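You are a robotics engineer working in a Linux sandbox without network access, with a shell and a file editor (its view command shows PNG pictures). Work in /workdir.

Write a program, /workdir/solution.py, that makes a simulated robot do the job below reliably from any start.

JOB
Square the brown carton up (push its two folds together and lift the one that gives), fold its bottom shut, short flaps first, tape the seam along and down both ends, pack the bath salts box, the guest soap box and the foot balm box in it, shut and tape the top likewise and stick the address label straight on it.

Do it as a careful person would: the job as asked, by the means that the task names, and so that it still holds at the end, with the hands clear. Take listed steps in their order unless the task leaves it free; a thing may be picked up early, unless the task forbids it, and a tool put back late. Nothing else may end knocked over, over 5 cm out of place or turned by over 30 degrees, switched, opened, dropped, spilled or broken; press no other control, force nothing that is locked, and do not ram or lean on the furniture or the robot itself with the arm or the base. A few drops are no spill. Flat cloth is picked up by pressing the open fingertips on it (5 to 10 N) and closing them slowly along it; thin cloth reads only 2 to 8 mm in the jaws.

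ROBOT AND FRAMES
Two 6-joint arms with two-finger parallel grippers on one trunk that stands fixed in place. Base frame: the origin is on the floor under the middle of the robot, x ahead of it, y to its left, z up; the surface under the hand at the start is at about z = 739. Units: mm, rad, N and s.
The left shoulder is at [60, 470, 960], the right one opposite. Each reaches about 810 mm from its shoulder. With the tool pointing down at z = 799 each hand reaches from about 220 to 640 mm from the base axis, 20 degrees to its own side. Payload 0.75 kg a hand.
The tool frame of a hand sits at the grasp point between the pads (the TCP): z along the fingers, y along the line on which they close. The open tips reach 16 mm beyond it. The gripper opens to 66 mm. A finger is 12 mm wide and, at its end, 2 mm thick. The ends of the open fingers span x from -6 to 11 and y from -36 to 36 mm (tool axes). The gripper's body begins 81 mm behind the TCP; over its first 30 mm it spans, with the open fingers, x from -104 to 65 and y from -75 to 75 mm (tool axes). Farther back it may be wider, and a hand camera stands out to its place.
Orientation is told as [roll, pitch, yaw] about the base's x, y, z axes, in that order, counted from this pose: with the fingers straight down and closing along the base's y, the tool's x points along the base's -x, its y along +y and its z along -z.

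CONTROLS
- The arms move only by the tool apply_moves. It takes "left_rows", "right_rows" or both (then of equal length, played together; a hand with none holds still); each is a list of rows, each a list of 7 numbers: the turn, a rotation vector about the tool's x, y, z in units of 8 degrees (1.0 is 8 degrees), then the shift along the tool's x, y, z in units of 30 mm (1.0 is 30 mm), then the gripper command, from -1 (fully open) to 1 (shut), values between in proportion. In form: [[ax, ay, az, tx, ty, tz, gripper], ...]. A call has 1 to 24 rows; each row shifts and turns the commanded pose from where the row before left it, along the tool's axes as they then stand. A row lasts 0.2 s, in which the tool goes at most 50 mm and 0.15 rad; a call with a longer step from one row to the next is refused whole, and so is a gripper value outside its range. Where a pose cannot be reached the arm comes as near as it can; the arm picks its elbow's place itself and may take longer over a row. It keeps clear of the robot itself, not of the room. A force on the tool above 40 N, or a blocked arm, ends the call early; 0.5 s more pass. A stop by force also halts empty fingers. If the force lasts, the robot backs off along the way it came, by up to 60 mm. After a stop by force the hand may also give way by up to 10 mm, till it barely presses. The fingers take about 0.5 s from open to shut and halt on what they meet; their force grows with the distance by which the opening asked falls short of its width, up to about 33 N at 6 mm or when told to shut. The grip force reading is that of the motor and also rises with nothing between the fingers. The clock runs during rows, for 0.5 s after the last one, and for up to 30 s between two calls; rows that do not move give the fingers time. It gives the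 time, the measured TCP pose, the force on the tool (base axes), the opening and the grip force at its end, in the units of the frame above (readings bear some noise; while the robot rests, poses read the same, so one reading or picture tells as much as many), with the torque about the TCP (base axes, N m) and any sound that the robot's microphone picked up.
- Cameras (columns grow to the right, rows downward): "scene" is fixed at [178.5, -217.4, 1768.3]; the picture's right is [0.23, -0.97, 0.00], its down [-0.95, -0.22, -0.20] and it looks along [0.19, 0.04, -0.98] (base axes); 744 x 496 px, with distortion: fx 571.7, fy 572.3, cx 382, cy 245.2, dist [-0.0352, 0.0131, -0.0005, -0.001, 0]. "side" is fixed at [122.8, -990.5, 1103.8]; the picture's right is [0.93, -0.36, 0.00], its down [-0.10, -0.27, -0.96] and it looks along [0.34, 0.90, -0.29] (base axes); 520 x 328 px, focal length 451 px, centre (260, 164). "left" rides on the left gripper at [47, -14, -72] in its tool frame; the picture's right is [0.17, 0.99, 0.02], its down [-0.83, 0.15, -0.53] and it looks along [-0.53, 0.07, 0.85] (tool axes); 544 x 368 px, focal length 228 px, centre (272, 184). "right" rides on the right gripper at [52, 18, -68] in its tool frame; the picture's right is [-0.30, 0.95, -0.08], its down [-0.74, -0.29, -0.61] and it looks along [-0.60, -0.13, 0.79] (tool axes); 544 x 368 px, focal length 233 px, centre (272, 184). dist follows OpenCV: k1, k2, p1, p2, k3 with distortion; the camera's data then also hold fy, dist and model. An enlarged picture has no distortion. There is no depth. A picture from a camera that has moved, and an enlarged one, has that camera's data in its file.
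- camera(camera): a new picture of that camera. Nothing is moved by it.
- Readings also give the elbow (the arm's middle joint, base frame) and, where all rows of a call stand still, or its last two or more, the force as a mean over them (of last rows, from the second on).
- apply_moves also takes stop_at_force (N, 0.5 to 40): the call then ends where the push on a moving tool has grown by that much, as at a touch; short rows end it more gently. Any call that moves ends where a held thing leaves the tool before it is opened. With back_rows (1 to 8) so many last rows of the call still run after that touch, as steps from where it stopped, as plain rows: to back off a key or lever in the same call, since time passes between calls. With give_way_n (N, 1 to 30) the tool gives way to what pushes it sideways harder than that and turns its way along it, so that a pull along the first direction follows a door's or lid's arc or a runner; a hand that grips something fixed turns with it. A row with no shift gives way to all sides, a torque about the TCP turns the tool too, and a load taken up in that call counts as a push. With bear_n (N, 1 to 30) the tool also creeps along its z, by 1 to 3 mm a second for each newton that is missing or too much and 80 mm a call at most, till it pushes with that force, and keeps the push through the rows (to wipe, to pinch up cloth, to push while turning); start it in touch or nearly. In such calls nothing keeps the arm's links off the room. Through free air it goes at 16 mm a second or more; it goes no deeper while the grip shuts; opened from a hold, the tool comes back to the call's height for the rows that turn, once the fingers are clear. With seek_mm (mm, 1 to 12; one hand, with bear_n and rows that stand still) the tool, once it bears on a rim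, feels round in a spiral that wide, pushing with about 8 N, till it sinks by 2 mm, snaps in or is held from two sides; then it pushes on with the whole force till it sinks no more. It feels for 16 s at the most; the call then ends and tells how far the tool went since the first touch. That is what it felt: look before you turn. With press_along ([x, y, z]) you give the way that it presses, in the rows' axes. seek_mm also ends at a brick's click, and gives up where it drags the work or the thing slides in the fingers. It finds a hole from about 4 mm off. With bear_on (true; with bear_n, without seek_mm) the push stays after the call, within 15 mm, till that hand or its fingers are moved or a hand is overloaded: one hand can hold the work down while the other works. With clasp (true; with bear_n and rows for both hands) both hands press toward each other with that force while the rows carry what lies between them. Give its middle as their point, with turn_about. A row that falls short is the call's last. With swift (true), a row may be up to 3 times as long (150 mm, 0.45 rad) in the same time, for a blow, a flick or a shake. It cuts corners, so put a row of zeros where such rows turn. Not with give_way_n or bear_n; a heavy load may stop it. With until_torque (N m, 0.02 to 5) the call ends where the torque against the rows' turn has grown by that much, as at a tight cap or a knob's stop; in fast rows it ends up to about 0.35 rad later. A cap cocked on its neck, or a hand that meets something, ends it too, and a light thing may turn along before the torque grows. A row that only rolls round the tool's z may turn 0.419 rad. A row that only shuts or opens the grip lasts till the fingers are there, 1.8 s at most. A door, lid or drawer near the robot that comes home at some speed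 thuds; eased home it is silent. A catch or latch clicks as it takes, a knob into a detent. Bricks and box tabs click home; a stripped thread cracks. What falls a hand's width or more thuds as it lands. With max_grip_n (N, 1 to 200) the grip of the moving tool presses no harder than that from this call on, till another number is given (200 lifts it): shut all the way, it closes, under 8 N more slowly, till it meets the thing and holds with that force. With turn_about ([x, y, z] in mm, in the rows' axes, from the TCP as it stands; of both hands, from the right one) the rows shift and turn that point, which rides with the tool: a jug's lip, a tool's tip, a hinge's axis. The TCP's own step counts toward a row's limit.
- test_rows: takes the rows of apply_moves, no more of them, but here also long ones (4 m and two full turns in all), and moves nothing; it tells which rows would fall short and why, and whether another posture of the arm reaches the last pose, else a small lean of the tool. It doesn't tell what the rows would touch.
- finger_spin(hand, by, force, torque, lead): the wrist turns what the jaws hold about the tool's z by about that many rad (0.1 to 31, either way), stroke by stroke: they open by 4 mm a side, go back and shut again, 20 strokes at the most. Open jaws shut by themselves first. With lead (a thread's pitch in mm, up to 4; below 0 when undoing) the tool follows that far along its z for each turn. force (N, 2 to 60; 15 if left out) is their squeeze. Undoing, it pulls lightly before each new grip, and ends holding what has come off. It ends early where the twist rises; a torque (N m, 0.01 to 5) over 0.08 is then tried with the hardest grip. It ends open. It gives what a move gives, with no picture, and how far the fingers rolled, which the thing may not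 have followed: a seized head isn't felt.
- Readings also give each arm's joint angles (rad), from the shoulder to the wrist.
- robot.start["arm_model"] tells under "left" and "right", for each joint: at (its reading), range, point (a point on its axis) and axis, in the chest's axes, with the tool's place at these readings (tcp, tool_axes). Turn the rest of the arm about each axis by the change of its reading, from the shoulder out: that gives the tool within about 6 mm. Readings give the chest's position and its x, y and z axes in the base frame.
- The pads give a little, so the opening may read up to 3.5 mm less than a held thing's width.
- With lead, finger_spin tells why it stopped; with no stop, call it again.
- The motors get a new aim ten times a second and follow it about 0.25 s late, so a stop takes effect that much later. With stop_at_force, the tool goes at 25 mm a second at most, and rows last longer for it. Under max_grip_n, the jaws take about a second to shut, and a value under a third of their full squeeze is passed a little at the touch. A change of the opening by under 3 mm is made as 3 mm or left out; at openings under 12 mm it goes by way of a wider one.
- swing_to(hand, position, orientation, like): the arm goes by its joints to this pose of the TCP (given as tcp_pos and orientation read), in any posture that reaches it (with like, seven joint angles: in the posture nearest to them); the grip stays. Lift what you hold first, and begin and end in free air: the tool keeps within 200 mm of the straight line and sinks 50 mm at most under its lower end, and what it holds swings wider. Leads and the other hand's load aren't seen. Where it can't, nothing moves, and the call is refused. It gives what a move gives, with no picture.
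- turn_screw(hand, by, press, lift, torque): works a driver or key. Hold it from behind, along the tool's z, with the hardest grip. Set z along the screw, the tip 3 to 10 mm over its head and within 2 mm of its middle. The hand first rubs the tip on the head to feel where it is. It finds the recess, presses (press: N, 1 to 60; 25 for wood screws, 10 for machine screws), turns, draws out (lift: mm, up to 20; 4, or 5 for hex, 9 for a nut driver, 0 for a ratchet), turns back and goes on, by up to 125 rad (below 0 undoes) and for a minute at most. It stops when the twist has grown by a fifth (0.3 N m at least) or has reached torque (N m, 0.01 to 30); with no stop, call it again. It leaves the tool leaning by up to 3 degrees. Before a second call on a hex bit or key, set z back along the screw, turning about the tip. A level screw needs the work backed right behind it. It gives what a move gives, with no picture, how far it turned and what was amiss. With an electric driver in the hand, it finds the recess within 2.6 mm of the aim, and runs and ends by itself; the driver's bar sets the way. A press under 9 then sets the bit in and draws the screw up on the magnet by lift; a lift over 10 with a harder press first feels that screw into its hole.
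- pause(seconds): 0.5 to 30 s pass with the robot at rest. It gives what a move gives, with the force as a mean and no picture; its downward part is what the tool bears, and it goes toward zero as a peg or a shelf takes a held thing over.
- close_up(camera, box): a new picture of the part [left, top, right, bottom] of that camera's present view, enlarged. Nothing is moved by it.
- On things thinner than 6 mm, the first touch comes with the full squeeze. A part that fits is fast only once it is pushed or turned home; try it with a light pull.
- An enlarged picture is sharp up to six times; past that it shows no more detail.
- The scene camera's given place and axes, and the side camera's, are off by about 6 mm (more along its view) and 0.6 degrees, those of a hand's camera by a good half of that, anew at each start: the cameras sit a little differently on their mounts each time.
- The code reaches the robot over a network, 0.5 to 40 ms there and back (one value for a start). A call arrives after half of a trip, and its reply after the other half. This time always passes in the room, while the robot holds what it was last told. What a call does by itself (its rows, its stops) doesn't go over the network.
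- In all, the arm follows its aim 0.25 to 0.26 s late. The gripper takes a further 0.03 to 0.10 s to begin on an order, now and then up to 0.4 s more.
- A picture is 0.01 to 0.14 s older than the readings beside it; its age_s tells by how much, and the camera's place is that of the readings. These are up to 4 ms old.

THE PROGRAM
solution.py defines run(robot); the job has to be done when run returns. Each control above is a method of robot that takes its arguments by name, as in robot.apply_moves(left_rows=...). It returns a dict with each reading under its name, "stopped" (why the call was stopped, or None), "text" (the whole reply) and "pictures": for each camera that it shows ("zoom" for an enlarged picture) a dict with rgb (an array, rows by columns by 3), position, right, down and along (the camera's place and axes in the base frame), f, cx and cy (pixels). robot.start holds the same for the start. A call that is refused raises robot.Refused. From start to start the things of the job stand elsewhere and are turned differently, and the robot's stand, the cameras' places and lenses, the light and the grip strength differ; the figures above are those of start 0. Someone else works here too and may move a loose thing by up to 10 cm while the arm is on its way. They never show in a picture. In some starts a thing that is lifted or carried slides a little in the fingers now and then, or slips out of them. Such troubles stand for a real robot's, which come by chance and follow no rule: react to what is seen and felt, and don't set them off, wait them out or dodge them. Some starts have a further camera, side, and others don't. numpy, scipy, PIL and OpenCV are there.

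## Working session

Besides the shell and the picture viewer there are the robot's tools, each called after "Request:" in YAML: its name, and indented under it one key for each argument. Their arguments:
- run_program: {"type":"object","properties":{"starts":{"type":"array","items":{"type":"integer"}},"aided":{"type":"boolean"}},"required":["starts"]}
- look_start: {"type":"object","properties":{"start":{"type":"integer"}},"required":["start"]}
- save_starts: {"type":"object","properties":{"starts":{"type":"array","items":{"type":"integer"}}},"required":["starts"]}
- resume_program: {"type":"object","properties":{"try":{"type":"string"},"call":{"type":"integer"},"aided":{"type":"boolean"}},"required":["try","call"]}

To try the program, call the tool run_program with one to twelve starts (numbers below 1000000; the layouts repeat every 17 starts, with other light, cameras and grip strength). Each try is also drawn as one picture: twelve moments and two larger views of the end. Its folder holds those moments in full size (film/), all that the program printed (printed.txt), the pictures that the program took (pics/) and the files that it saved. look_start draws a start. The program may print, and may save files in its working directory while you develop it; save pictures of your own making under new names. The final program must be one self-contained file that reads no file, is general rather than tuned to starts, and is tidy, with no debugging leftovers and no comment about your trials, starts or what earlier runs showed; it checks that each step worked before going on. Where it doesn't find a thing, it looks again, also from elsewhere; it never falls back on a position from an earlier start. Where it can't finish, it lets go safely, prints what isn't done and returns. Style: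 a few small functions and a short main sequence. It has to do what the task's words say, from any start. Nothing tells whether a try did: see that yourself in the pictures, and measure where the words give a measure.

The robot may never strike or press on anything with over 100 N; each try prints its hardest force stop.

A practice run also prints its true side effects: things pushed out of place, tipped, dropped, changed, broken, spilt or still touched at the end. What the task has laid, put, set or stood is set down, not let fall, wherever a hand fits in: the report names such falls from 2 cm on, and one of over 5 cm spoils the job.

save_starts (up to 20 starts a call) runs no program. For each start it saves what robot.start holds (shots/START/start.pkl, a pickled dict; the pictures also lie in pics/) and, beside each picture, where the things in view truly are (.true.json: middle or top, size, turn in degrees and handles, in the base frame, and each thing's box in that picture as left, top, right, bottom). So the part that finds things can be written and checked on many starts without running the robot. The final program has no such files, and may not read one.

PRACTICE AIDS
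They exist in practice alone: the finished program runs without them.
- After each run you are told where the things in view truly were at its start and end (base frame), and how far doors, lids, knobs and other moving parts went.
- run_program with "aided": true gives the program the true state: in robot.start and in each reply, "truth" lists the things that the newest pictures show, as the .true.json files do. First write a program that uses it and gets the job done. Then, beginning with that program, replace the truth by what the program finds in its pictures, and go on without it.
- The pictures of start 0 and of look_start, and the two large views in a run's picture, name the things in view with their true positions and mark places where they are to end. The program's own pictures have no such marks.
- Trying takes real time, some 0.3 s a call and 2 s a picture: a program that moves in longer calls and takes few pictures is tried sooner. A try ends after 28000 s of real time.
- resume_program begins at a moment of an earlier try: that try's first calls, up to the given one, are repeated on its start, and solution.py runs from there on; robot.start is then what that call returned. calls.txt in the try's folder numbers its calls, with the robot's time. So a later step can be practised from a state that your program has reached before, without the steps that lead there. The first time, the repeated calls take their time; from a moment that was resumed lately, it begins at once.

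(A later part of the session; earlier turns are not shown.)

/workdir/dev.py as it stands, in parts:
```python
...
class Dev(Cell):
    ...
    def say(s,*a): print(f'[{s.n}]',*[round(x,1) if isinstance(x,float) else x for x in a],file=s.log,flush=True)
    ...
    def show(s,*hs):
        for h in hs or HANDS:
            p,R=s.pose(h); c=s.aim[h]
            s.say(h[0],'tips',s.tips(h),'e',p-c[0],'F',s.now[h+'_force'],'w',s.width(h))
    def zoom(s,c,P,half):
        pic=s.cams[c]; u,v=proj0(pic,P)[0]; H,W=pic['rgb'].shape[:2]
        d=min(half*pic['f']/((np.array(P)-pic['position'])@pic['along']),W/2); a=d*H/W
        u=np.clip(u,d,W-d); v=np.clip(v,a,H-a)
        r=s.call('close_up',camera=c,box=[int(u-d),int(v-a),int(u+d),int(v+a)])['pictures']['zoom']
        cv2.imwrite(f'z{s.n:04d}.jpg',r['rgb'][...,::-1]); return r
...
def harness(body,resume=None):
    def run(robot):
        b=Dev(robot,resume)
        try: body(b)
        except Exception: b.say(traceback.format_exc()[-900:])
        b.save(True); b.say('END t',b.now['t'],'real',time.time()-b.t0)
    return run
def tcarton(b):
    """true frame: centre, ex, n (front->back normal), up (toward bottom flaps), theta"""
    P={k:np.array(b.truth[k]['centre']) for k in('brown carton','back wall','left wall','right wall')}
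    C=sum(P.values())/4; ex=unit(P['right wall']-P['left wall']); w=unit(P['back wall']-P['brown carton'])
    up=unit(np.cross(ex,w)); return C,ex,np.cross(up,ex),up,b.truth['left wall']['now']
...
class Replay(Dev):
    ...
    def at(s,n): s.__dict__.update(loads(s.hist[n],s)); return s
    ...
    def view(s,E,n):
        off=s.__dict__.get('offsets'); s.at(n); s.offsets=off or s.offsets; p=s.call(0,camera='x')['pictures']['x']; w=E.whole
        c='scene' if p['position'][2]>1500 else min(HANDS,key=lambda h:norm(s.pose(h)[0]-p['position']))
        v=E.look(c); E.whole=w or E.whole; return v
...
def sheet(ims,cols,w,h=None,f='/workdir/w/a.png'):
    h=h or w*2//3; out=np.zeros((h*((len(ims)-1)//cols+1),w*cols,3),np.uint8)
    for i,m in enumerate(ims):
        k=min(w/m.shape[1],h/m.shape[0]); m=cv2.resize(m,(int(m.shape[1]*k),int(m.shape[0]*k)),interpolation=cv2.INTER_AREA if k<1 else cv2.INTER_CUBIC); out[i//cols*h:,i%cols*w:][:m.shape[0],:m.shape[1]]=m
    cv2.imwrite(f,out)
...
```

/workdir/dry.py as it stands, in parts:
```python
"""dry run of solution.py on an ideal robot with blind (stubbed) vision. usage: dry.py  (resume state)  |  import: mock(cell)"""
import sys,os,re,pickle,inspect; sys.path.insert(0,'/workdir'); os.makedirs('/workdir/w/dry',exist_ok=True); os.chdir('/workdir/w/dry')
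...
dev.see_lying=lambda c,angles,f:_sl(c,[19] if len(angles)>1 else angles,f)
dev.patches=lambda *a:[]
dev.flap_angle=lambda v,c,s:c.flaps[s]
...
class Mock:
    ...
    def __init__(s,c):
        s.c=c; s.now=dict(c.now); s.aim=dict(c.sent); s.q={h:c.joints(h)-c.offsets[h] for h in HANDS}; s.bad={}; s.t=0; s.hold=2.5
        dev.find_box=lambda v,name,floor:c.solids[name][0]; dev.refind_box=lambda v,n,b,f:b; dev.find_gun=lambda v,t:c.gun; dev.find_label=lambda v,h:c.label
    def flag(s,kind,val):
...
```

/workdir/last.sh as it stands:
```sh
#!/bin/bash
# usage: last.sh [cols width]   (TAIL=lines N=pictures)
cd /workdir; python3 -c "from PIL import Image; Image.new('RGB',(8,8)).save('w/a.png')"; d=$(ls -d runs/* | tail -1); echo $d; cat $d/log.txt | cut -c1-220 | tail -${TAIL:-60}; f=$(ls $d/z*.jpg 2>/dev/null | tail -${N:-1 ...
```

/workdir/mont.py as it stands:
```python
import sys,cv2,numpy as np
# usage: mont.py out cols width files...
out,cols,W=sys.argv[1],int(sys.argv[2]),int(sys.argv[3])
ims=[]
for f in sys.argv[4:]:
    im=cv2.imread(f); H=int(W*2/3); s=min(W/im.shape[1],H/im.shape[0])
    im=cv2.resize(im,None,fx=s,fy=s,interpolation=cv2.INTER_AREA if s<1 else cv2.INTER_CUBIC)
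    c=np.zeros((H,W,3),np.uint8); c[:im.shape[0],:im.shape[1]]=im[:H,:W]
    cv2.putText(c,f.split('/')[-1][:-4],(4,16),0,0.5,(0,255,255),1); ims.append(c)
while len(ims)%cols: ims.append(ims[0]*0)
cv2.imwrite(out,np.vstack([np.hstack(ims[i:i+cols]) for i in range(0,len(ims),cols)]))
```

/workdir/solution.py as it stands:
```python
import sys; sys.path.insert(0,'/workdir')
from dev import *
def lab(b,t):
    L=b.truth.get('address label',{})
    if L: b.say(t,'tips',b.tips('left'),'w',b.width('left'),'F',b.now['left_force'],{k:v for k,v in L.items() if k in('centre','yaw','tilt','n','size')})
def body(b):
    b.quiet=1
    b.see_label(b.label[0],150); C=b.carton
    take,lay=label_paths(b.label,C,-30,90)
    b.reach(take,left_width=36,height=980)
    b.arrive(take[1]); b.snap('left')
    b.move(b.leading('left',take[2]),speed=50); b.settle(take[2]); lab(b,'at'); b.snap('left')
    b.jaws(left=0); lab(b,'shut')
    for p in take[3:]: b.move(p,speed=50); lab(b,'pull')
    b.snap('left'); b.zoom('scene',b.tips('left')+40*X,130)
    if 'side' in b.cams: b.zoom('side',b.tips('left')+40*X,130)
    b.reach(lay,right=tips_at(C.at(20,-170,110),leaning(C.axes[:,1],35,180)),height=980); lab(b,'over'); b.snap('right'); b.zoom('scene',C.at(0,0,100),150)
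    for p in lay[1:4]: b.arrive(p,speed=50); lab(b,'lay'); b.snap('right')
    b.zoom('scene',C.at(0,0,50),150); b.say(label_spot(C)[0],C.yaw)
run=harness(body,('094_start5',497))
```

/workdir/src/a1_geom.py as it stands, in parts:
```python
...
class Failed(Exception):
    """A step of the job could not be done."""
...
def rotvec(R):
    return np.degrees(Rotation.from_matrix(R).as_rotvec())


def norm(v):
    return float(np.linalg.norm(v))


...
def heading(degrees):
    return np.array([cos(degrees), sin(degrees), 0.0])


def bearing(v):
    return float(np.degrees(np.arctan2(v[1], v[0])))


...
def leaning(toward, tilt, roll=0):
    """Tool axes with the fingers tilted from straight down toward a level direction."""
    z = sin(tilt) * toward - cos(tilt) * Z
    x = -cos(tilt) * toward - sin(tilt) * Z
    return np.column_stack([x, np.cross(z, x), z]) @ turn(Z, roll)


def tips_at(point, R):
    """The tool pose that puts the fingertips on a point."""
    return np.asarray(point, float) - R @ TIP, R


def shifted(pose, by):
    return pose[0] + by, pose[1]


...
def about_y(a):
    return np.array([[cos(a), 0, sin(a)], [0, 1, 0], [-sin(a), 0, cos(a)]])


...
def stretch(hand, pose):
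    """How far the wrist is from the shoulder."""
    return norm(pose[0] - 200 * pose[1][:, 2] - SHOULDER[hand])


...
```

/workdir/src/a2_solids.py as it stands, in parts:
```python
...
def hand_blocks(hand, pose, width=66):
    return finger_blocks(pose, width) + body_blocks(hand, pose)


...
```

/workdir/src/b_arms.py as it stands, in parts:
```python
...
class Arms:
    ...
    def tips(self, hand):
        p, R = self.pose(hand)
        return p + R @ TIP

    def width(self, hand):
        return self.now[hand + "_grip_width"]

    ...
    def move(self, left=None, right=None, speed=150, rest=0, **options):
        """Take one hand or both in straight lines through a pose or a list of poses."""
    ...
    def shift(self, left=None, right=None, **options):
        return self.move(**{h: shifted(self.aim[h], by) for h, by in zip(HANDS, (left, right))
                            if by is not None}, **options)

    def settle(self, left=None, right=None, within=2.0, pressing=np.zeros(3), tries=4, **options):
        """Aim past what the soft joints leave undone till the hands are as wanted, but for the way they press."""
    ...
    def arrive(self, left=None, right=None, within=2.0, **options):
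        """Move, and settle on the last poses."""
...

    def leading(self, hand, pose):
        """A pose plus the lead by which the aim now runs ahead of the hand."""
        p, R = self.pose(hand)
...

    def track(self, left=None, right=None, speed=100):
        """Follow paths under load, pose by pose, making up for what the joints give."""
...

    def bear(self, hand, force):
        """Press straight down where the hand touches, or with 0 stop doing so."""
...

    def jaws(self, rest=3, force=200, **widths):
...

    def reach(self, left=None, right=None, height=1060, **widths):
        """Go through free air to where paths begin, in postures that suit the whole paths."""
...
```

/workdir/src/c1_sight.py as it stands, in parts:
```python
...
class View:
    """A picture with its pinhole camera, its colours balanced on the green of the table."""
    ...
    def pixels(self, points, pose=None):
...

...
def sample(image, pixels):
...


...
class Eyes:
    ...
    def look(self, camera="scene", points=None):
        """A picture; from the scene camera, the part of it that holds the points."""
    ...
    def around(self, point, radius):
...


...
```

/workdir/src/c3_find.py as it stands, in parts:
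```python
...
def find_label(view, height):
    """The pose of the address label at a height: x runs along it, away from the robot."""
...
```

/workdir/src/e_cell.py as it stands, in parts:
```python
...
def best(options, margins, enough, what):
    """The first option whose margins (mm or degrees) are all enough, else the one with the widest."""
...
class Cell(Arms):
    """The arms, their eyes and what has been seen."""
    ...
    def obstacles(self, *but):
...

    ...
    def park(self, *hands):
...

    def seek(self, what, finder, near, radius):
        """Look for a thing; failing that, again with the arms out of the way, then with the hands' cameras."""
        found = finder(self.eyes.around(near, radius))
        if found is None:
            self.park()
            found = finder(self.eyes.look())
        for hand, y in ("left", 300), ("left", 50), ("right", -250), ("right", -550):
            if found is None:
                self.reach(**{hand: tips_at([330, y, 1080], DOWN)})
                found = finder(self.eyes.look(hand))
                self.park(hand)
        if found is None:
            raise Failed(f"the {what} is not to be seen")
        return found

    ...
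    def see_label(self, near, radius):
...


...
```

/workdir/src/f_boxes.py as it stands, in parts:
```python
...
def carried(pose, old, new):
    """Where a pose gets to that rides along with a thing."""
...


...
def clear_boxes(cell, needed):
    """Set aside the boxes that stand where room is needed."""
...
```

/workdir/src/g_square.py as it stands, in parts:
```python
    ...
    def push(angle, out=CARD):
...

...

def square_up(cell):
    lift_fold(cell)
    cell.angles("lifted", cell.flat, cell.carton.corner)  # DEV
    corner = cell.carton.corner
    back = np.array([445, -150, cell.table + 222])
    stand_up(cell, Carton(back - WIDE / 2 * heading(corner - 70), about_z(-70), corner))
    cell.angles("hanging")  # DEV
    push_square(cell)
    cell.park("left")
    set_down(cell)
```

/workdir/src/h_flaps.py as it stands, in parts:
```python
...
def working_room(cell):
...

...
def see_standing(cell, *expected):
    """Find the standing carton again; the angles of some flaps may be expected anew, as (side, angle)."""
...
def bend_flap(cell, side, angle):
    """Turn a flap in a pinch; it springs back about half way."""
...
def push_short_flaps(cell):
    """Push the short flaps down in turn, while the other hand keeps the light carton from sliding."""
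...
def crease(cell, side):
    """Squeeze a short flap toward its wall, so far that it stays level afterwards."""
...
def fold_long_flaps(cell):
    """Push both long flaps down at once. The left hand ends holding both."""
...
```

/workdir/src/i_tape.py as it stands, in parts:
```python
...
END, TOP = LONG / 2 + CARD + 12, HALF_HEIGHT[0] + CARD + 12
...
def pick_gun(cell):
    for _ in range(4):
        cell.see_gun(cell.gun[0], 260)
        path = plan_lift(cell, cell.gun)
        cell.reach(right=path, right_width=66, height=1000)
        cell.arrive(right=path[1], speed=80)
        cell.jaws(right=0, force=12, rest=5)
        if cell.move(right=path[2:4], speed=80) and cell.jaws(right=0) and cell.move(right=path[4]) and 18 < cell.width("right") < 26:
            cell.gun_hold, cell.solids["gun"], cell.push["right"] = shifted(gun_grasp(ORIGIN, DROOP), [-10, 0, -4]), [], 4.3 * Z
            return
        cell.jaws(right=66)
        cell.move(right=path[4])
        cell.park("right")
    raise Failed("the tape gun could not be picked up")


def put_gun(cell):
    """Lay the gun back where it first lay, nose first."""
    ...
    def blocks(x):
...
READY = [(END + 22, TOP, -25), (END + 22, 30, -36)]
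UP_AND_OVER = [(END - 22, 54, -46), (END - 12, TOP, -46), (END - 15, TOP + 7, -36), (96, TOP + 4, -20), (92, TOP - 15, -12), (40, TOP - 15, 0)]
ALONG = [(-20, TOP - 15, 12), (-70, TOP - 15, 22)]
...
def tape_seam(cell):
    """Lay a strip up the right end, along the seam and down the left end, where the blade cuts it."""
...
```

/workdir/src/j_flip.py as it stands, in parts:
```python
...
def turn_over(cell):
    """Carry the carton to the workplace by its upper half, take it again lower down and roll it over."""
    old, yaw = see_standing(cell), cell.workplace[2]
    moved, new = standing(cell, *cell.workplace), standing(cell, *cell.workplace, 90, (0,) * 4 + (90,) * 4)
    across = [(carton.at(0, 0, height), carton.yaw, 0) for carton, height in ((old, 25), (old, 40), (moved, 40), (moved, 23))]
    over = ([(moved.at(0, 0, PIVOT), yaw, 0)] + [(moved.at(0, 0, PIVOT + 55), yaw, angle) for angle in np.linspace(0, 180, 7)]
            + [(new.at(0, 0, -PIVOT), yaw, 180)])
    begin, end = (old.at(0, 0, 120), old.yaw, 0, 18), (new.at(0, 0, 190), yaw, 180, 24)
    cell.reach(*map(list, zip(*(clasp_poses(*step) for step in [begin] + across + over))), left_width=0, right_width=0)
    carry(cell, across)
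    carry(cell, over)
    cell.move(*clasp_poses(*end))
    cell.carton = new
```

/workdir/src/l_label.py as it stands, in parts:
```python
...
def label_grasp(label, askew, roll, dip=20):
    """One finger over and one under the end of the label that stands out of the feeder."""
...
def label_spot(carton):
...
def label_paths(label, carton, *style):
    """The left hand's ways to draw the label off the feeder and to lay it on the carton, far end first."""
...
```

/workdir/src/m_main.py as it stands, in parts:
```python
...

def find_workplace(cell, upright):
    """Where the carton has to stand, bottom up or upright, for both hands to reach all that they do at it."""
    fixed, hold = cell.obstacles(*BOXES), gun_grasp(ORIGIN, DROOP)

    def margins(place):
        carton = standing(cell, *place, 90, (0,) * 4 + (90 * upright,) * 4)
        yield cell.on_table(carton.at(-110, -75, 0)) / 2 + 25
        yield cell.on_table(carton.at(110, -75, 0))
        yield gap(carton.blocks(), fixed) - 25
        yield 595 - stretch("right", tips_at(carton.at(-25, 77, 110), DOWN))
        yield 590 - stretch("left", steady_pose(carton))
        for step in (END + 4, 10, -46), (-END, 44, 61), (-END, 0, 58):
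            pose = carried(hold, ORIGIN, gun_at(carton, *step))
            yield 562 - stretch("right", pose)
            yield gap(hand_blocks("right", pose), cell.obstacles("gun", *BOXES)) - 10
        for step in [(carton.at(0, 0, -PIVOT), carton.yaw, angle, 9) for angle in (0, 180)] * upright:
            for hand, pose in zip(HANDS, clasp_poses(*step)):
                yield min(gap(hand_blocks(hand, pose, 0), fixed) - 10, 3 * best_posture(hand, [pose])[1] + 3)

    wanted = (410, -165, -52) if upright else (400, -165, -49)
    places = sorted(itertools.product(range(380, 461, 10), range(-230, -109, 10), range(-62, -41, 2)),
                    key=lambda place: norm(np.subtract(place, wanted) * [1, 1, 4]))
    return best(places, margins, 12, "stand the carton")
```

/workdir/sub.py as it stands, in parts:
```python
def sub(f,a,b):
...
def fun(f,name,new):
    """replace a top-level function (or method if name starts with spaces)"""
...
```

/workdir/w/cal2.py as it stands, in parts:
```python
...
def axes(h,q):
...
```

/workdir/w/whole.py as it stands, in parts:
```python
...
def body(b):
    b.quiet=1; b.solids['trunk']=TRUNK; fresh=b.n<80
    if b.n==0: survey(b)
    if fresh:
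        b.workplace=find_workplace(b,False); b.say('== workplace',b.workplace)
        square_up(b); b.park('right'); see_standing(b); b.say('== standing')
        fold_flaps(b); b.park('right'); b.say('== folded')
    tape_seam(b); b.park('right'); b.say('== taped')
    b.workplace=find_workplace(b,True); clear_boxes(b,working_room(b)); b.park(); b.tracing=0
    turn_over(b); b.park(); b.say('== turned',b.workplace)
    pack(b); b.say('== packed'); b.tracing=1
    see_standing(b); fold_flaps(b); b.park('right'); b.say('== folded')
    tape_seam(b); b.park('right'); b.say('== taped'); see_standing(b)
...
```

```bash
cd /workdir && ./last.sh 4 380
```

```text
runs/095_start5
[503] at tips [574.2  93.9 803.5] w 36.1 F [-5.4, 3.3, 3.2] {'centre': [619.0, 83.0, 809.0], 'size': [76.0, 114.0, 0.0], 'yaw': -106.0, 'tilt': 0, 'n': 503}
[505] shut tips [576.5  92.4 811.3] w 0.0 F [-10.2, 5.8, 8.3] {'centre': [620.0, 82.0, 815.0], 'size': [76.0, 114.0, 0.0], 'yaw': -106.0, 'tilt': 0, 'n': 505}
[506] pull tips [549.7  99.4 827.9] w 0.0 F [5.9, -2.6, -5.2] {'centre': [593.0, 89.0, 823.0], 'size': [76.0, 114.0, 0.0], 'yaw': -107.0, 'tilt': 15, 'n': 506}
[507] pull tips [531.4 106.4 912.1] w 0.0 F [6.0, -4.0, -4.8] {'centre': [568.0, 98.0, 892.0], 'size': [76.0, 114.0, 0.0], 'yaw': -107.0, 'tilt': 33, 'n': 507}
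[512] over tips [ 442.4 -111.1  939.9] w 0.0 F [-4.7, 5.8, 1.8] {'centre': [470.0, -135.0, 920.0], 'size': [76.0, 114.0, 0.0], 'yaw': -138.0, 'tilt': 35, 'n': 512}
[515] lay tips [ 440.6 -111.3  892.9] w 0.0 F [1.0, -0.3, 2.4] {'centre': [468.0, -135.0, 873.0], 'size': [76.0, 114.0, 0.0], 'yaw': -138.0, 'tilt': 35, 'n': 515}
[518] lay tips [432.4 -99.  863.7] w 0.0 F [-1.4, 1.4, 2.4] {'centre': [464.0, -128.0, 856.0], 'size': [76.0, 114.0, 0.0], 'yaw': -137.0, 'tilt': 19, 'n': 518}
[524] lay tips [431.1 -96.3 844.4] w 0.0 F [-7.0, 9.5, 21.1] {'centre': [464.0, -126.0, 846.0], 'size': [76.0, 114.0, 0.0], 'yaw': -137.0, 'tilt': 2, 'n': 524}
[526] [ 456.7 -127.   834.2] -47.9
[526] END t 995.6 real 44.5
```

View /workdir/w/a.png

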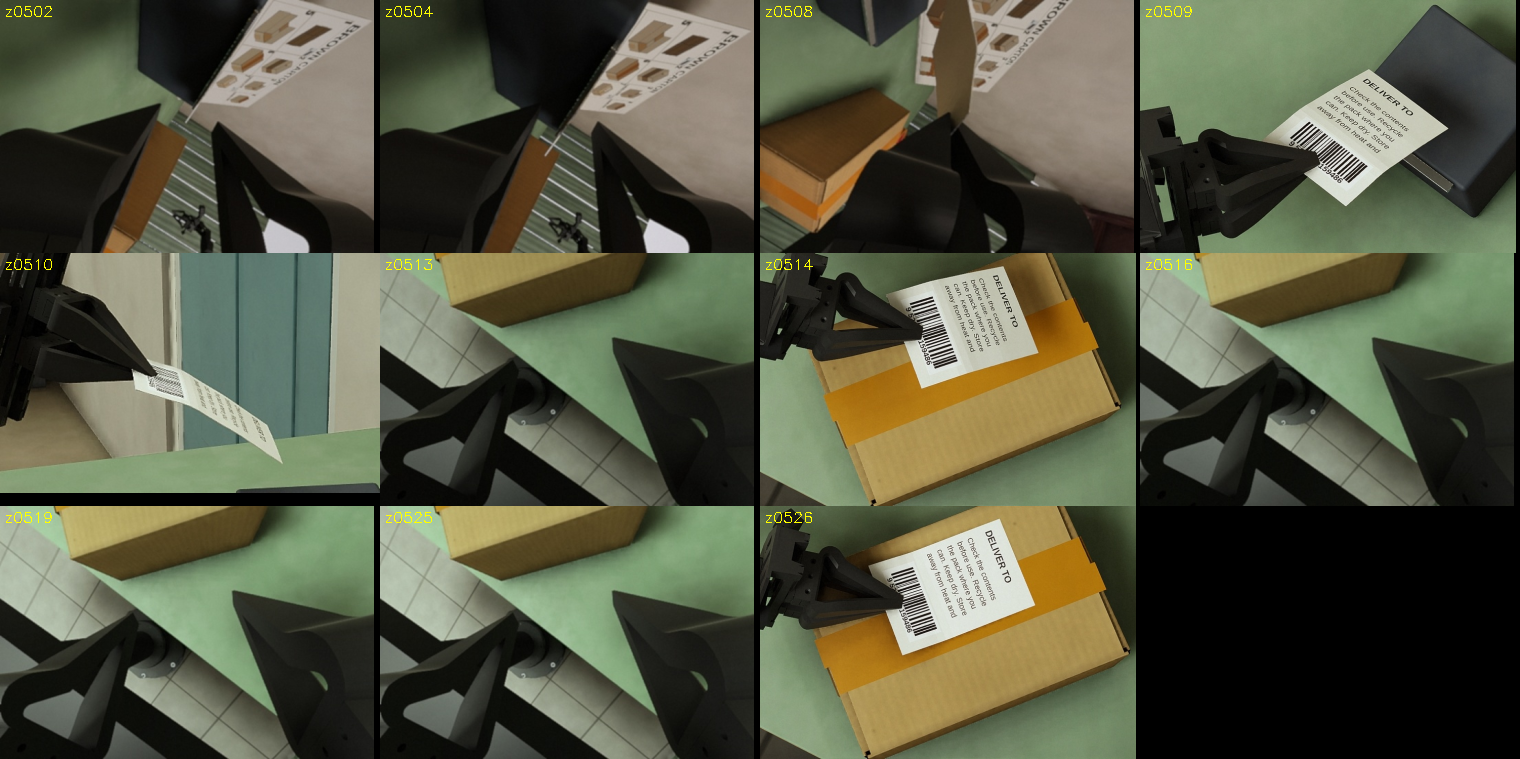

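```bash
cd /workdir && export OMP_NUM_THREADS=1 && python3 - <<'E'
s=open('solution.py').read()
s=s[:s.index('def body')]+'''def body(b):
    b.quiet=1; C=b.carton
    take,lay=label_paths(b.label,C,-30,90); S=label_spot(C)
    def dab(x,y,z): return tips_at(S[0]+S[1]@[x,y,z],leaning(heading(C.yaw+115),28))
    b.move(b.leading('left',shifted(label_grasp(S,-30,90,28),12*Z)),speed=50); lab(b,'low')
    b.reach(right=[dab(30,0,60),dab(30,0,0),dab(-50,0,0)],right_width=0,height=950)
    b.move(right=dab(30,0,-2),speed=60); b.bear('right',8); lab(b,'pressed'); b.show('right')
    b.grip['left']=1-16/33; b.shift(7*Z,rest=3); lab(b,'open'); b.zoom('side',S[0],130)
    for k in range(3): b.shift(S[1]@[-12,0,4],speed=40); lab(b,'back')
    b.zoom('side',S[0],130)
    b.shift(S[1]@[-30,0,50],speed=60); lab(b,'up'); b.park('left'); b.zoom('side',S[0],130)
    b.move(right=dab(-48,0,-2),speed=60); lab(b,'wiped'); b.show('right'); b.bear('right',0); b.move(right=dab(-48,0,60)); b.park(); lab(b,'end')
    b.zoom('side',S[0],130); b.zoom('scene',S[0],150)
run=harness(body,('095_start5',519))
'''
open('solution.py','w').write(s)
E
python3 dry.py
```

```text
t=26 calls=18  
```

Request:
resume_program:
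  try: "095_start5"
  call: 519
  aided: true

```text
start 5: the program ran to its end; ended at 1028 s after 23 calls; force stops 0; side effects: none; picture: runs/096_start5/film.png
truly, at the start (base frame, mm): brown carton middle [502.0, -165.0, 736.0], turned -89.0 degrees; bath salts box middle [459.0, 61.0, 754.0], turned 167.0 degrees; brown carton inside top [457.0, -166.0, 812.0], turned -89.0 degrees; guest soap box middle [629.0, 200.0, 749.0], turned -11.0 degrees; foot balm box middle [427.0, 206.0, 752.0], turned 76.0 degrees; address label middle [619.0, 83.0, 809.0], turned -106.0 degrees; brown carton left bottom flap middle [416.0, -132.0, 742.0], turned to 0.0 degrees (shut 90.0, open 0.0); brown carton front bottom flap middle [413.0, -167.0, 736.0], turned to 0.0 degrees (shut 90.0, open 0.0); brown carton left wall middle [501.0, -130.0, 742.0], turned to 2.0 degrees (shut 90.0, open 0.0); brown carton back bottom flap middle [417.0, -317.0, 745.0], turned to 0.0 degrees (shut 90.0, open 0.0); brown carton right bottom flap middle [421.0, -352.0, 738.0], turned to -0.0 degrees (shut 90.0, open 0.0); brown carton back wall middle [505.0, -315.0, 745.0], turned to 178.0 degrees (shut 90.0, open 0.0); label feeder middle [643.0, 76.0, 771.0], turned -106.0 degrees; brown carton left top flap middle [586.0, -128.0, 742.0], turned to 0.0 degrees (shut 90.0, open 0.0); brown carton front top flap middle [591.0, -163.0, 736.0], turned to 0.0 degrees (shut 90.0, open 0.0); brown carton right wall middle [506.0, -350.0, 738.0], turned to 2.0 degrees (shut 90.0, open 0.0)
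truly, at the end (base frame, mm): brown carton middle [461.0, -41.0, 786.0], turned -46.0 degrees; address label middle [423.0, -79.0, 839.0], turned -136.0 degrees; red tape gun middle [485.0, -559.0, 763.0], turned -49.0 degrees
truly, parts that move: brown carton left bottom flap turns from 90 (shut) to 0 (open) degrees: 0 at the start, 0 to 0 on the way, 0 at the end; brown carton front bottom flap turns from 90 (shut) to 0 (open) degrees: 0 at the start, 0 to 0 on the way, 0 at the end; brown carton left wall turns from 90 (shut) to 0 (open) degrees: 2 at the start, 2 to 88.4 on the way, 88.4 at the end; brown carton back bottom flap turns from 90 (shut) to 0 (open) degrees: 0 at the start, 0 to 0 on the way, 0 at the end; brown carton right bottom flap turns from 90 (shut) to 0 (open) degrees: -0 at the start, -0 to -0 on the way, -0 at the end; brown carton back wall turns from 90 (shut) to 0 (open) degrees: 178 at the start, 91.6 to 178 on the way, 91.6 at the end; brown carton left top flap turns from 90 (shut) to 0 (open) degrees: 0 at the start, 0 to 91.6 on the way, 90.8 at the end; brown carton front top flap turns from 90 (shut) to 0 (open) degrees: 0 at the start, 0 to 90.4 on the way, 90.4 at the end
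```

```bash
cd /workdir && ./last.sh 3 380 | sed "s/'size.*0.0\], //"
```

```text
runs/096_start5
[520] low tips [430.1 -95.6 847.4] w 0.0 F [-3.4, 3.2, 2.4] {'centre': [463.0, -125.0, 849.0], 'yaw': -137.0, 'tilt': 2, 'n': 520}
[525] pressed tips [430.5 -95.2 845.4] w 0.0 F [-1.9, 3.2, 0.8] {'centre': [463.0, -125.0, 848.0], 'yaw': -137.0, 'tilt': 1, 'n': 525}
[525] r tips [ 478.9 -147.4  840.3] e [1.8 1.7 8.1] F [0.1, 0.0, 19.2] w 0.0
[526] open tips [429.5 -95.5 852.2] w 16.1 F [3.1, -3.1, -3.9] {'centre': [463.0, -124.0, 847.0], 'yaw': -137.0, 'tilt': 1, 'n': 526}
[528] back tips [422.2 -87.9 856.1] w 16.1 F [6.5, -7.0, -3.3] {'centre': [462.0, -124.0, 846.0], 'yaw': -137.0, 'tilt': 1, 'n': 528}
[529] back tips [414.1 -79.  861.6] w 16.1 F [5.4, -6.5, -4.9] {'centre': [462.0, -123.0, 839.0], 'yaw': -137.0, 'tilt': 1, 'n': 529}
[530] back tips [404.7 -68.7 865.6] w 16.1 F [5.9, -6.8, -4.3] {'centre': [462.0, -123.0, 839.0], 'yaw': -137.0, 'tilt': 1, 'n': 530}
[532] up tips [386.6 -47.3 914.7] w 16.1 F [5.2, -5.2, -3.3] {'centre': [462.0, -123.0, 839.0], 'yaw': -137.0, 'tilt': 1, 'n': 532}
[536] wiped tips [ 299.5  639.6 1020. ] w 16.1 F [3.7, 2.5, 1.5] {'centre': [429.0, -85.0, 840.0], 'yaw': -136.0, 'tilt': 1, 'n': 536}
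[536] r tips [ 445.5 -108.4  840.9] e [ 20.4 -17.    8.7] F [7.8, -1.8, 15.7] w 0.0
[540] end tips [ 299.5  639.5 1020. ] w 16.1 F [3.2, 2.3, 1.2] {'centre': [423.0, -79.0, 839.0], 'yaw': -136.0, 'tilt': 0, 'n': 540}
[542] END t 1027.5 real 67.6
```

View /workdir/w/a.png

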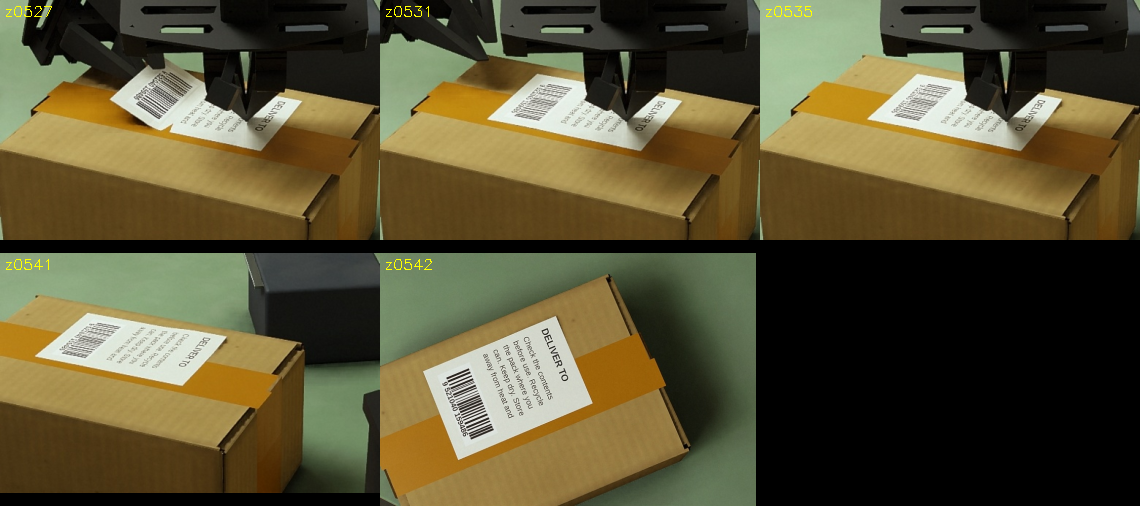

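```bash
cd /workdir && export OMP_NUM_THREADS=1 && cat > src/l_label.py <<'E'


# ---------------------------------------------------------------- the label

def label_grasp(label, askew, roll, back, up, dip):
    """One finger over and one under the end of the label that stands out of the feeder."""
    return tips_at(label[0] + label[1] @ [-44 - back, 0, up], label[1] @ about_y(dip) @ leaning(heading(askew), 90, roll))


def label_spot(carton):
    return carton.at(0, 24, HALF_HEIGHT[0] + CARD / 2), carton.axes


def label_paths(label, spot, *style):
    """The left hand's ways to draw the label off the feeder and to lay it down, far end first."""
    return ([label_grasp(label, *style, *step, 14) for step in ((35, 60), (35, 0), (0, 0), (25, 25), (45, 110))],
            [label_grasp(spot, *style, *step) for step in ((0, 110, 0), (-15, 75, 24), (-5, 35, 26), (3, 12, 28), (40, 30, 28), (65, 80, 28))])


def plan_label(cell):
    def margins(paths):
        for path in paths:
            yield 585 - max(stretch("left", pose) for pose in path)
            yield from cell.margins("left", path, cell.obstacles("feeder"), 30)
        yield gap(hand_blocks("left", paths[0][1], 36), cell.carton.blocks())

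    return best((label_paths(cell.label, label_spot(cell.carton), askew, roll) for askew in (-30, -38, -20, -46, -54) for roll in (90, -90)),
                margins, 12, "handle the label")


def take_label(cell):
    """Draw the label off the feeder and hold it over the carton. Gives the way down, for how it sits in the fingers."""
    for _ in range(5):
        cell.see_label(cell.label[0], 200)
        (take, lay), before = plan_label(cell), cell.label
        cell.reach(take, left_width=36, height=980)
        seen = find_label(cell.eyes.around(before[0], 120), before[0][2])
        if seen is not None and norm(seen[0] - before[0]) < 4:
            cell.arrive(take[1])
            cell.move(cell.leading("left", take[2]), speed=50)
            cell.jaws(left=0)
            cell.move(take[3:], speed=60)
            cell.reach(lay, height=980)
            cell.settle(lay[0])
            wanted = shifted(label_spot(cell.carton), 103 * Z)
            seen = find_label(cell.eyes.around(wanted[0], 110), wanted[0][2])
            cell.say("label", seen and (wanted[1].T @ (seen[0] - wanted[0]), rotvec(wanted[1].T @ seen[1])[2]))  # DEV
            if seen is not None:
                hold = carried(lay[0], seen, wanted)
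                return [carried(hold, lay[0], pose) for pose in lay]
        cell.park("left")
    raise Failed("the label could not be taken")


def dab_pose(spot, *place):
    return tips_at(spot[0] + spot[1] @ place, leaning(spot[1] @ heading(110), 24))


def stick_label(cell):
    """Lay the label along the seam, hold it down while the fingers draw back from its glue, and press it on all over."""
    spot = label_spot(see_standing(cell))
    lay = take_label(cell)
    cell.arrive(lay[:2], speed=80)
    cell.track(lay[2:4], speed=50)
    cell.reach(right=[dab_pose(spot, 25, 0, 60), dab_pose(spot, -45, 25, 0)], right_width=0, height=950)
    cell.move(right=dab_pose(spot, 25, 0, 0), speed=60)
    cell.bear("right", 6)
    cell.grip["left"] = 0.5
    cell.shift(7 * Z, rest=3)
    cell.move(lay[4:], speed=50)
    cell.park("left")
    cell.bear("right", 0)
    places = [(25, 0)] + [(x, y) for x in (42, 0, -40) for y in (-25, 0, 25)]
    cell.move(right=[dab_pose(spot, *place, z) for place in places for z in (25, -6, -6, -6, 25)][3:] + [dab_pose(spot, 0, 0, 70)], speed=70)
    cell.park()
    spot = label_spot(see_standing(cell))
    seen = cell.seek("address label", lambda view: find_label(view, spot[0][2]), spot[0], 150)
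    if norm(seen[0] - spot[0]) > 40 or norm(rotvec(spot[1].T @ seen[1])) > 8:
        raise Failed("the label does not lie straight on the carton")
E
python3 - <<'E'
from sub import *
sub('e_cell','''("left", 300), ("left", 50), ("right", -250), ("right", -550):''','''("left", 400), ("left", 150), ("right", -200), ("right", -520):''')
sub('e_cell','tips_at([330, y, 1080], DOWN)','tips_at([330, y, 1040], DOWN)')
sub('i_tape','(END - 12, TOP, -46), (END - 15, TOP + 7, -36), (96, TOP + 4, -20)','(END - 14, TOP + 4, -46), (END - 15, TOP + 18, -38), (94, TOP + 10, -20)')
s=open('src/m_main.py').read(); wp=s[s.index('def find_workplace'):]
open('src/m_main.py','w').write(s+'''

def seal(cell):
    """Fold the upper flaps shut, the short ones first, and tape the seam."""
    fold_short_flaps(cell)
    for _ in range(3):
        fold_long_flaps(cell)
        cell.park("right")
        tape_seam(cell)
        if is_taped(cell):
            return
    raise Failed("the tape does not cover the seam and both ends")


def let_go(cell):
    """Set down what the hands hold and take them out of the way."""
    with contextlib.suppress(Failed, cell.robot.Refused):
        cell.push["left"] = 0 * Z
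        if not cell.solids.get("gun", True):
            put_gun(cell)
        cell.push["right"] = 0 * Z
        for hand in HANDS:
            if cell.grip[hand] > 0.9 and cell.width(hand) > 1:
                cell.shift(**{hand: (cell.table + 10 - cell.tips(hand)[2]) * Z}, stop_at_force=12)
        cell.jaws(left=66, right=66)
        cell.park()


def run(robot):
    cell = Cell(robot)
    steps = [(survey, "finding the things"), (square_up, "squaring the carton up"), (seal, "shutting and taping the bottom"),
             (turn_over, "turning the carton over"), (pack, "packing the boxes"), (seal, "shutting and taping the top"),
             (stick_label, "sticking the label on")]
    try:
        while steps:
            steps[0][0](cell)
            cell.park()
            del steps[0]
    except (Failed, robot.Refused) as reason:
        let_go(cell)
        print(f"Stopped because {reason}. Not done: {', '.join(what for _, what in steps)}.")
''')
sub('g_square','''def square_up(cell):
''','''def square_up(cell):
    cell.workplace = find_workplace(cell, upright=False)
''')
sub('j_flip','''    old, yaw =''','''    cell.workplace = find_workplace(cell, upright=True)
    clear_boxes(cell, working_room(cell))
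    cell.park()
    old, yaw =''')
fun('h_flaps','fold_flaps','''
def fold_short_flaps(cell):
    see_standing(cell)
    for _ in range(3):
        for side in LEFT, RIGHT, LEFT, RIGHT:
            if cell.carton.flaps[side] < 12:
                bend_flap(cell, side, 45)
        if min(cell.carton.flaps[LEFT], cell.carton.flaps[RIGHT]) < 45:
            push_short_flaps(cell)
        for side in LEFT, RIGHT:
            if cell.carton.flaps[side] >= 45:
                crease(cell, side)
        if min(cell.carton.flaps[LEFT], cell.carton.flaps[RIGHT]) > 75:
            return
    raise Failed("the short flaps would not stay down")
''')
open('src/i_tape.py','a').write('''

def tape_shows(view, carton, places):
    """For places (along, height) on the tape's way, whether their colour differs from that of the card beside them."""
    rgb = sample(view.rgb, view.pixels(np.array([[carton.at(x, y, z) for y in (-11, -6, 6, 11, -48, -40, 40, 48)] for x, z in places])))
    tint = (rgb[..., 2] + 0.01) / (rgb[..., 0] + 0.01)
    tape_shows.dbg = 100 * (np.median(tint[:, :4], axis=1) - np.median(tint[:, 4:], axis=1))  # DEV
    return np.abs(np.median(tint[:, :4], axis=1) - np.median(tint[:, 4:], axis=1)) > 0.08


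def is_taped(cell):
    """Look whether the tape runs along the seam and down both ends."""
    cell.park()
    carton = see_standing(cell)
    shown = [tape_shows(cell.eyes.around(carton.middle, 170), carton, [(x, TOP - 14) for x in range(-100, 101, 10)]).mean()]
    cell.say("tape", tape_shows.dbg.round())  # DEV
    cell.reach(tips_at(carton.at(-200, 0, 70), leaning(heading(carton.yaw - 15), 30)),
               tips_at(carton.at(175, 0, 70), leaning(-carton.axes[:, 0], 35, 180)), left_width=66, right_width=66, height=1000)
    for hand, end in ("left", -1), ("right", 1):
        shown.append(tape_shows(cell.eyes.look(hand), carton, [(end * (END - 12), z) for z in range(36, 17, -3)]).mean())
        cell.say("tape", tape_shows.dbg.round())  # DEV
    cell.park()
    cell.say("shown", shown)  # DEV
    return True  # DEV
    return min(shown) > 0.8
''')
sub('i_tape','''        cell.arrive(right=path[1], speed=80)
''','''        cell.eyes.look("right")  # DEV
        cell.arrive(right=path[1], speed=80)
''')
sub('dry.py',"dev.find_label=lambda v,h:c.label","dev.find_label=lambda v,h:c.label if h<c.table+80 else (np.r_[label_spot(c.carton)[0][:2],h],c.carton.axes)")
sub('dry.py',"dev.patches=","dev.tape_shows=lambda *a:np.ones(3); dev.tape_shows.dbg=np.ones(1)\ndev.patches=")
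sub('dev.py','''def tcarton(b):''','''STEPS=[survey,square_up,seal,turn_over,pack,seal,stick_label]
def steps(b,first=0,last=7):
    b.quiet=1; b.tracing=0
    for i in range(max(first,b.n>0),last): STEPS[i](b); b.park(); b.say('== done',i,STEPS[i].__name__,b.workplace if i in(1,3) else '')
def tcarton(b):''')
E
cat > build.py <<'E'
"""concatenate src into a self-contained file (default w/final.py)"""
import glob,sys
s=''.join(open(f).read() for f in sorted(glob.glob('/workdir/src/*.py')))
s=''.join(l for l in s.splitlines(True) if not l.rstrip().endswith('# DEV'))
compile(s,'x','exec'); open(sys.argv[1] if len(sys.argv)>1 else '/workdir/w/final.py','w').write(s); print(len(s.splitlines()),'lines')
E
cat > solution.py <<'E'
import sys; sys.path.insert(0,'/workdir')
from dev import *
def body(b): steps(b)
run=harness(body)
E
cp solution.py w/whole.py; python3 build.py; time python3 dry.py > w/dry.txt; sed 's/<[a-z_]*:[0-9]*//g; s/t=[0-9]* calls=//' w/dry.txt | cut -c1-520
```

```text
1871 lines
0: 505 left trunk 15 drag:79; left trunk 15 drag:80; left trunk 14 drag:81; arm-arm 8 fold_long_flaps:162; right carton -8 pack_box:51; right carton -8 pack_box:52; right carton -8 pack_box:53; left trunk 15 pick_box:36; left trunk 15 pick_box:37; arm-arm 12 fold_long_flaps:164; left feeder -5 tape_seam:156; left trunk 11 take_label:39; left feeder -5 take_label:41 
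1: 452 right carton -12 pack_box:51; right carton -20 pack_box:52; arm-arm 12 fold_long_flaps:158; arm-arm 8 fold_long_flaps:162; arm-arm 11 fold_long_flaps:164; left feeder -3 take_label:41; left feeder 1 take_label:42 
2: 491 arm-arm 7 fold_long_flaps:162; right carton -8 pack_box:51; right carton -19 pack_box:52; arm-arm 11 fold_long_flaps:164; left feeder -2 take_label:41 
3: 449 arm-arm 8 fold_long_flaps:162; right carton -8 pack_box:51; right carton -19 pack_box:52; left trunk 10 pick_box:36; left trunk 10 pick_box:37; arm-arm 11 fold_long_flaps:164; left feeder 1 take_label:41 
4: 457 left feeder 0 drag:79; left feeder -14 drag:80; left feeder -13 drag:81; right carton -5 pack_box:52; right carton -5 pack_box:53; right carton -5 pack_box:51; arm-arm 9 fold_long_flaps:162; arm-arm 13 fold_long_flaps:164; left feeder -1 tape_seam:156; left feeder -1 take_label:41 
5: 447 right carton -6 pack_box:51; right carton -6 pack_box:52; arm-arm 14 fold_long_flaps:158; arm-arm 7 fold_long_flaps:162; arm-arm 10 fold_long_flaps:164; left feeder 1 take_label:41; left feeder -1 take_label:42 
6: 241 right carton -2 pick_box:29; right carton 2 pick_box:36; right carton 2 pick_box:37; right carton -7 pack_box:51; right carton -18 pack_box:52 FAILED there is no room to put the guest soap box best:19
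7: 467 left trunk 13 lift_fold:138; arm-arm 7 fold_long_flaps:162; right carton -7 pack_box:52; right carton -8 pack_box:53; left trunk 8 pick_box:35; left trunk 9 pick_box:36; left trunk 10 pick_box:37; left trunk 11 pick_box:38; arm-arm 12 fold_long_flaps:164; left feeder -2 take_label:41 
8: 423 right gun 2 carry:22; right carton -7 pack_box:52; right carton -8 pack_box:53; arm-arm 13 fold_long_flaps:158; arm-arm 11 fold_long_flaps:162; arm-arm 13 fold_long_flaps:164; left feeder -3 take_label:41 
9: 426 right carton -8 pack_box:52; right carton -9 pack_box:53; arm-arm 13 fold_long_flaps:158; arm-arm 9 fold_long_flaps:162; arm-arm 11 fold_long_flaps:164; left feeder 3 take_label:40; left feeder 2 take_label:41; left feeder -1 take_label:42 
10: 457 right carton -7 pack_box:51; right carton -7 pack_box:52; right carton -7 pack_box:53; arm-arm 12 fold_long_flaps:158; arm-arm 8 fold_long_flaps:162; arm-arm 11 fold_long_flaps:164; left feeder 3 take_label:40; left feeder 2 take_label:41; left feeder 0 take_label:42 
11: 455 arm-arm 7 fold_long_flaps:162; right carton -6 pack_box:52; right carton -6 pack_box:53; right carton -6 pack_box:51; arm-arm 13 fold_long_flaps:164 FAILED there is no room to handle the label best:19
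12: 489 arm-arm 6 drag:84; arm-arm 14 drag:80; arm-arm 10 drag:83; right trunk 13 stand_up:170; right gun -20 carry:18; right gun -2 carry:19; right gun 3 carry:18; right gun -0 carry:19; right gun -6 carry:22; right carton -7 pack_box:52; right carton -8 pack_box:53; arm-arm 6 fold_long_flaps:162; arm-arm 10 fold_long_flaps:164; left j2 -4 tape_seam:155; left j2 -5 tape_seam:156; left j2 -4 tape_seam:162; left feeder -2 take_label:41 
13: 472 arm-arm 7 fold_long_flaps:162; right carton -10 pack_box:51; right carton -19 pack_box:52; arm-arm 11 fold_long_flaps:164; left feeder -2 take_label:41 
14: 443 right carton -7 pack_box:51; right carton -16 pack_box:52; right carton -7 pack_box:53; arm-arm 13 fold_long_flaps:158; arm-arm 9 fold_long_flaps:162; arm-arm 12 fold_long_flaps:164; left feeder -6 tape_seam:156 FAILED there is no room to handle the label best:19
15: 457 arm-arm 7 fold_long_flaps:162; right leaflet -14 carry:18; right leaflet -8 carry:19; right carton -6 pack_box:52; right carton -7 pack_box:53; right carton -6 pack_box:51; arm-arm 12 fold_long_flaps:164; left feeder -2 take_label:41 
16: 429 arm-arm 8 fold_long_flaps:162; right carton -8 pack_box:52; right carton -8 pack_box:53; right carton -8 pack_box:51; arm-arm 11 fold_long_flaps:164; left feeder 2 take_label:41 
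real	1m57.575s
user	3m47.063s
sys	0m0.631s
```

```bash
cd /workdir && export OMP_NUM_THREADS=1 && cat > w/q.py <<'E'
import sys; sys.path.insert(0,'/workdir')
import dev; from dev import *
C=pickle.load(open('/workdir/w/cells.pkl','rb')); ims=[]
for k in range(17):
    c=C[k]; (f,df),(l,dl)=c.edges
    print(k,'gun',c.gun[0][:2].round(),round(bearing(c.gun[1][:,0])),'table',round(bearing(f)),'gun in table',round(f@c.gun[0]-df),round(l@c.gun[0]-dl),'leaflet',round(f@c.solids['leaflet'][0][0]-df),round(l@c.solids['leaflet'][0][0]-dl))
    if k in(6,8,12):
        v=View(pickle.load(open(f'/workdir/shots/{k}/start.pkl','rb'))['pictures']['scene']); g=np.mgrid[1000:100:-4,700:-1200:-4,738:739].transpose(1,2,3,0)[:,:,0]
        ims.append((sample(v.rgb,v.pixels(g))*255).clip(0,255).astype(np.uint8)[...,::-1])
sheet(ims,3,475,225)
E
python3 w/q.py
```

```text
0 gun [ 458. -566.] 3 table 12 gun in table 186 965 leaflet 549 703
1 gun [ 477. -505.] 19 table 1 gun in table 222 979 leaflet 562 678
2 gun [ 371. -536.] 29 table -8 gun in table 178 1011 leaflet 558 686
3 gun [ 576. -534.] -19 table 14 gun in table 205 1006 leaflet 554 695
4 gun [ 439. -536.] -44 table -6 gun in table 223 974 leaflet 496 657
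5 gun [ 498. -561.] -47 table -6 gun in table 236 993 leaflet 561 613
6 gun [ 516. -483.] -6 table -5 gun in table 226 974 leaflet 537 623
7 gun [ 568. -510.] 35 table 14 gun in table 227 1002 leaflet 536 766
8 gun [ 737. -369.] -11 table 12 gun in table 347 980 leaflet 475 586
9 gun [ 404. -446.] -48 table -13 gun in table 212 930 leaflet 548 749
10 gun [ 428. -641.] -37 table -2 gun in table 213 987 leaflet 562 675
11 gun [ 354. -632.] 3 table -14 gun in table 244 979 leaflet 576 719
12 gun [ 572. -415.] 79 table 3 gun in table 255 997 leaflet 568 698
13 gun [ 508. -493.] -38 table -8 gun in table 281 1001 leaflet 568 749
14 gun [ 518. -662.] -15 table 6 gun in table 212 987 leaflet 541 646
15 gun [ 394. -602.] 32 table -12 gun in table 250 1027 leaflet 539 637
16 gun [ 466. -524.] -37 table -3 gun in table 252 1004 leaflet 552 595
```

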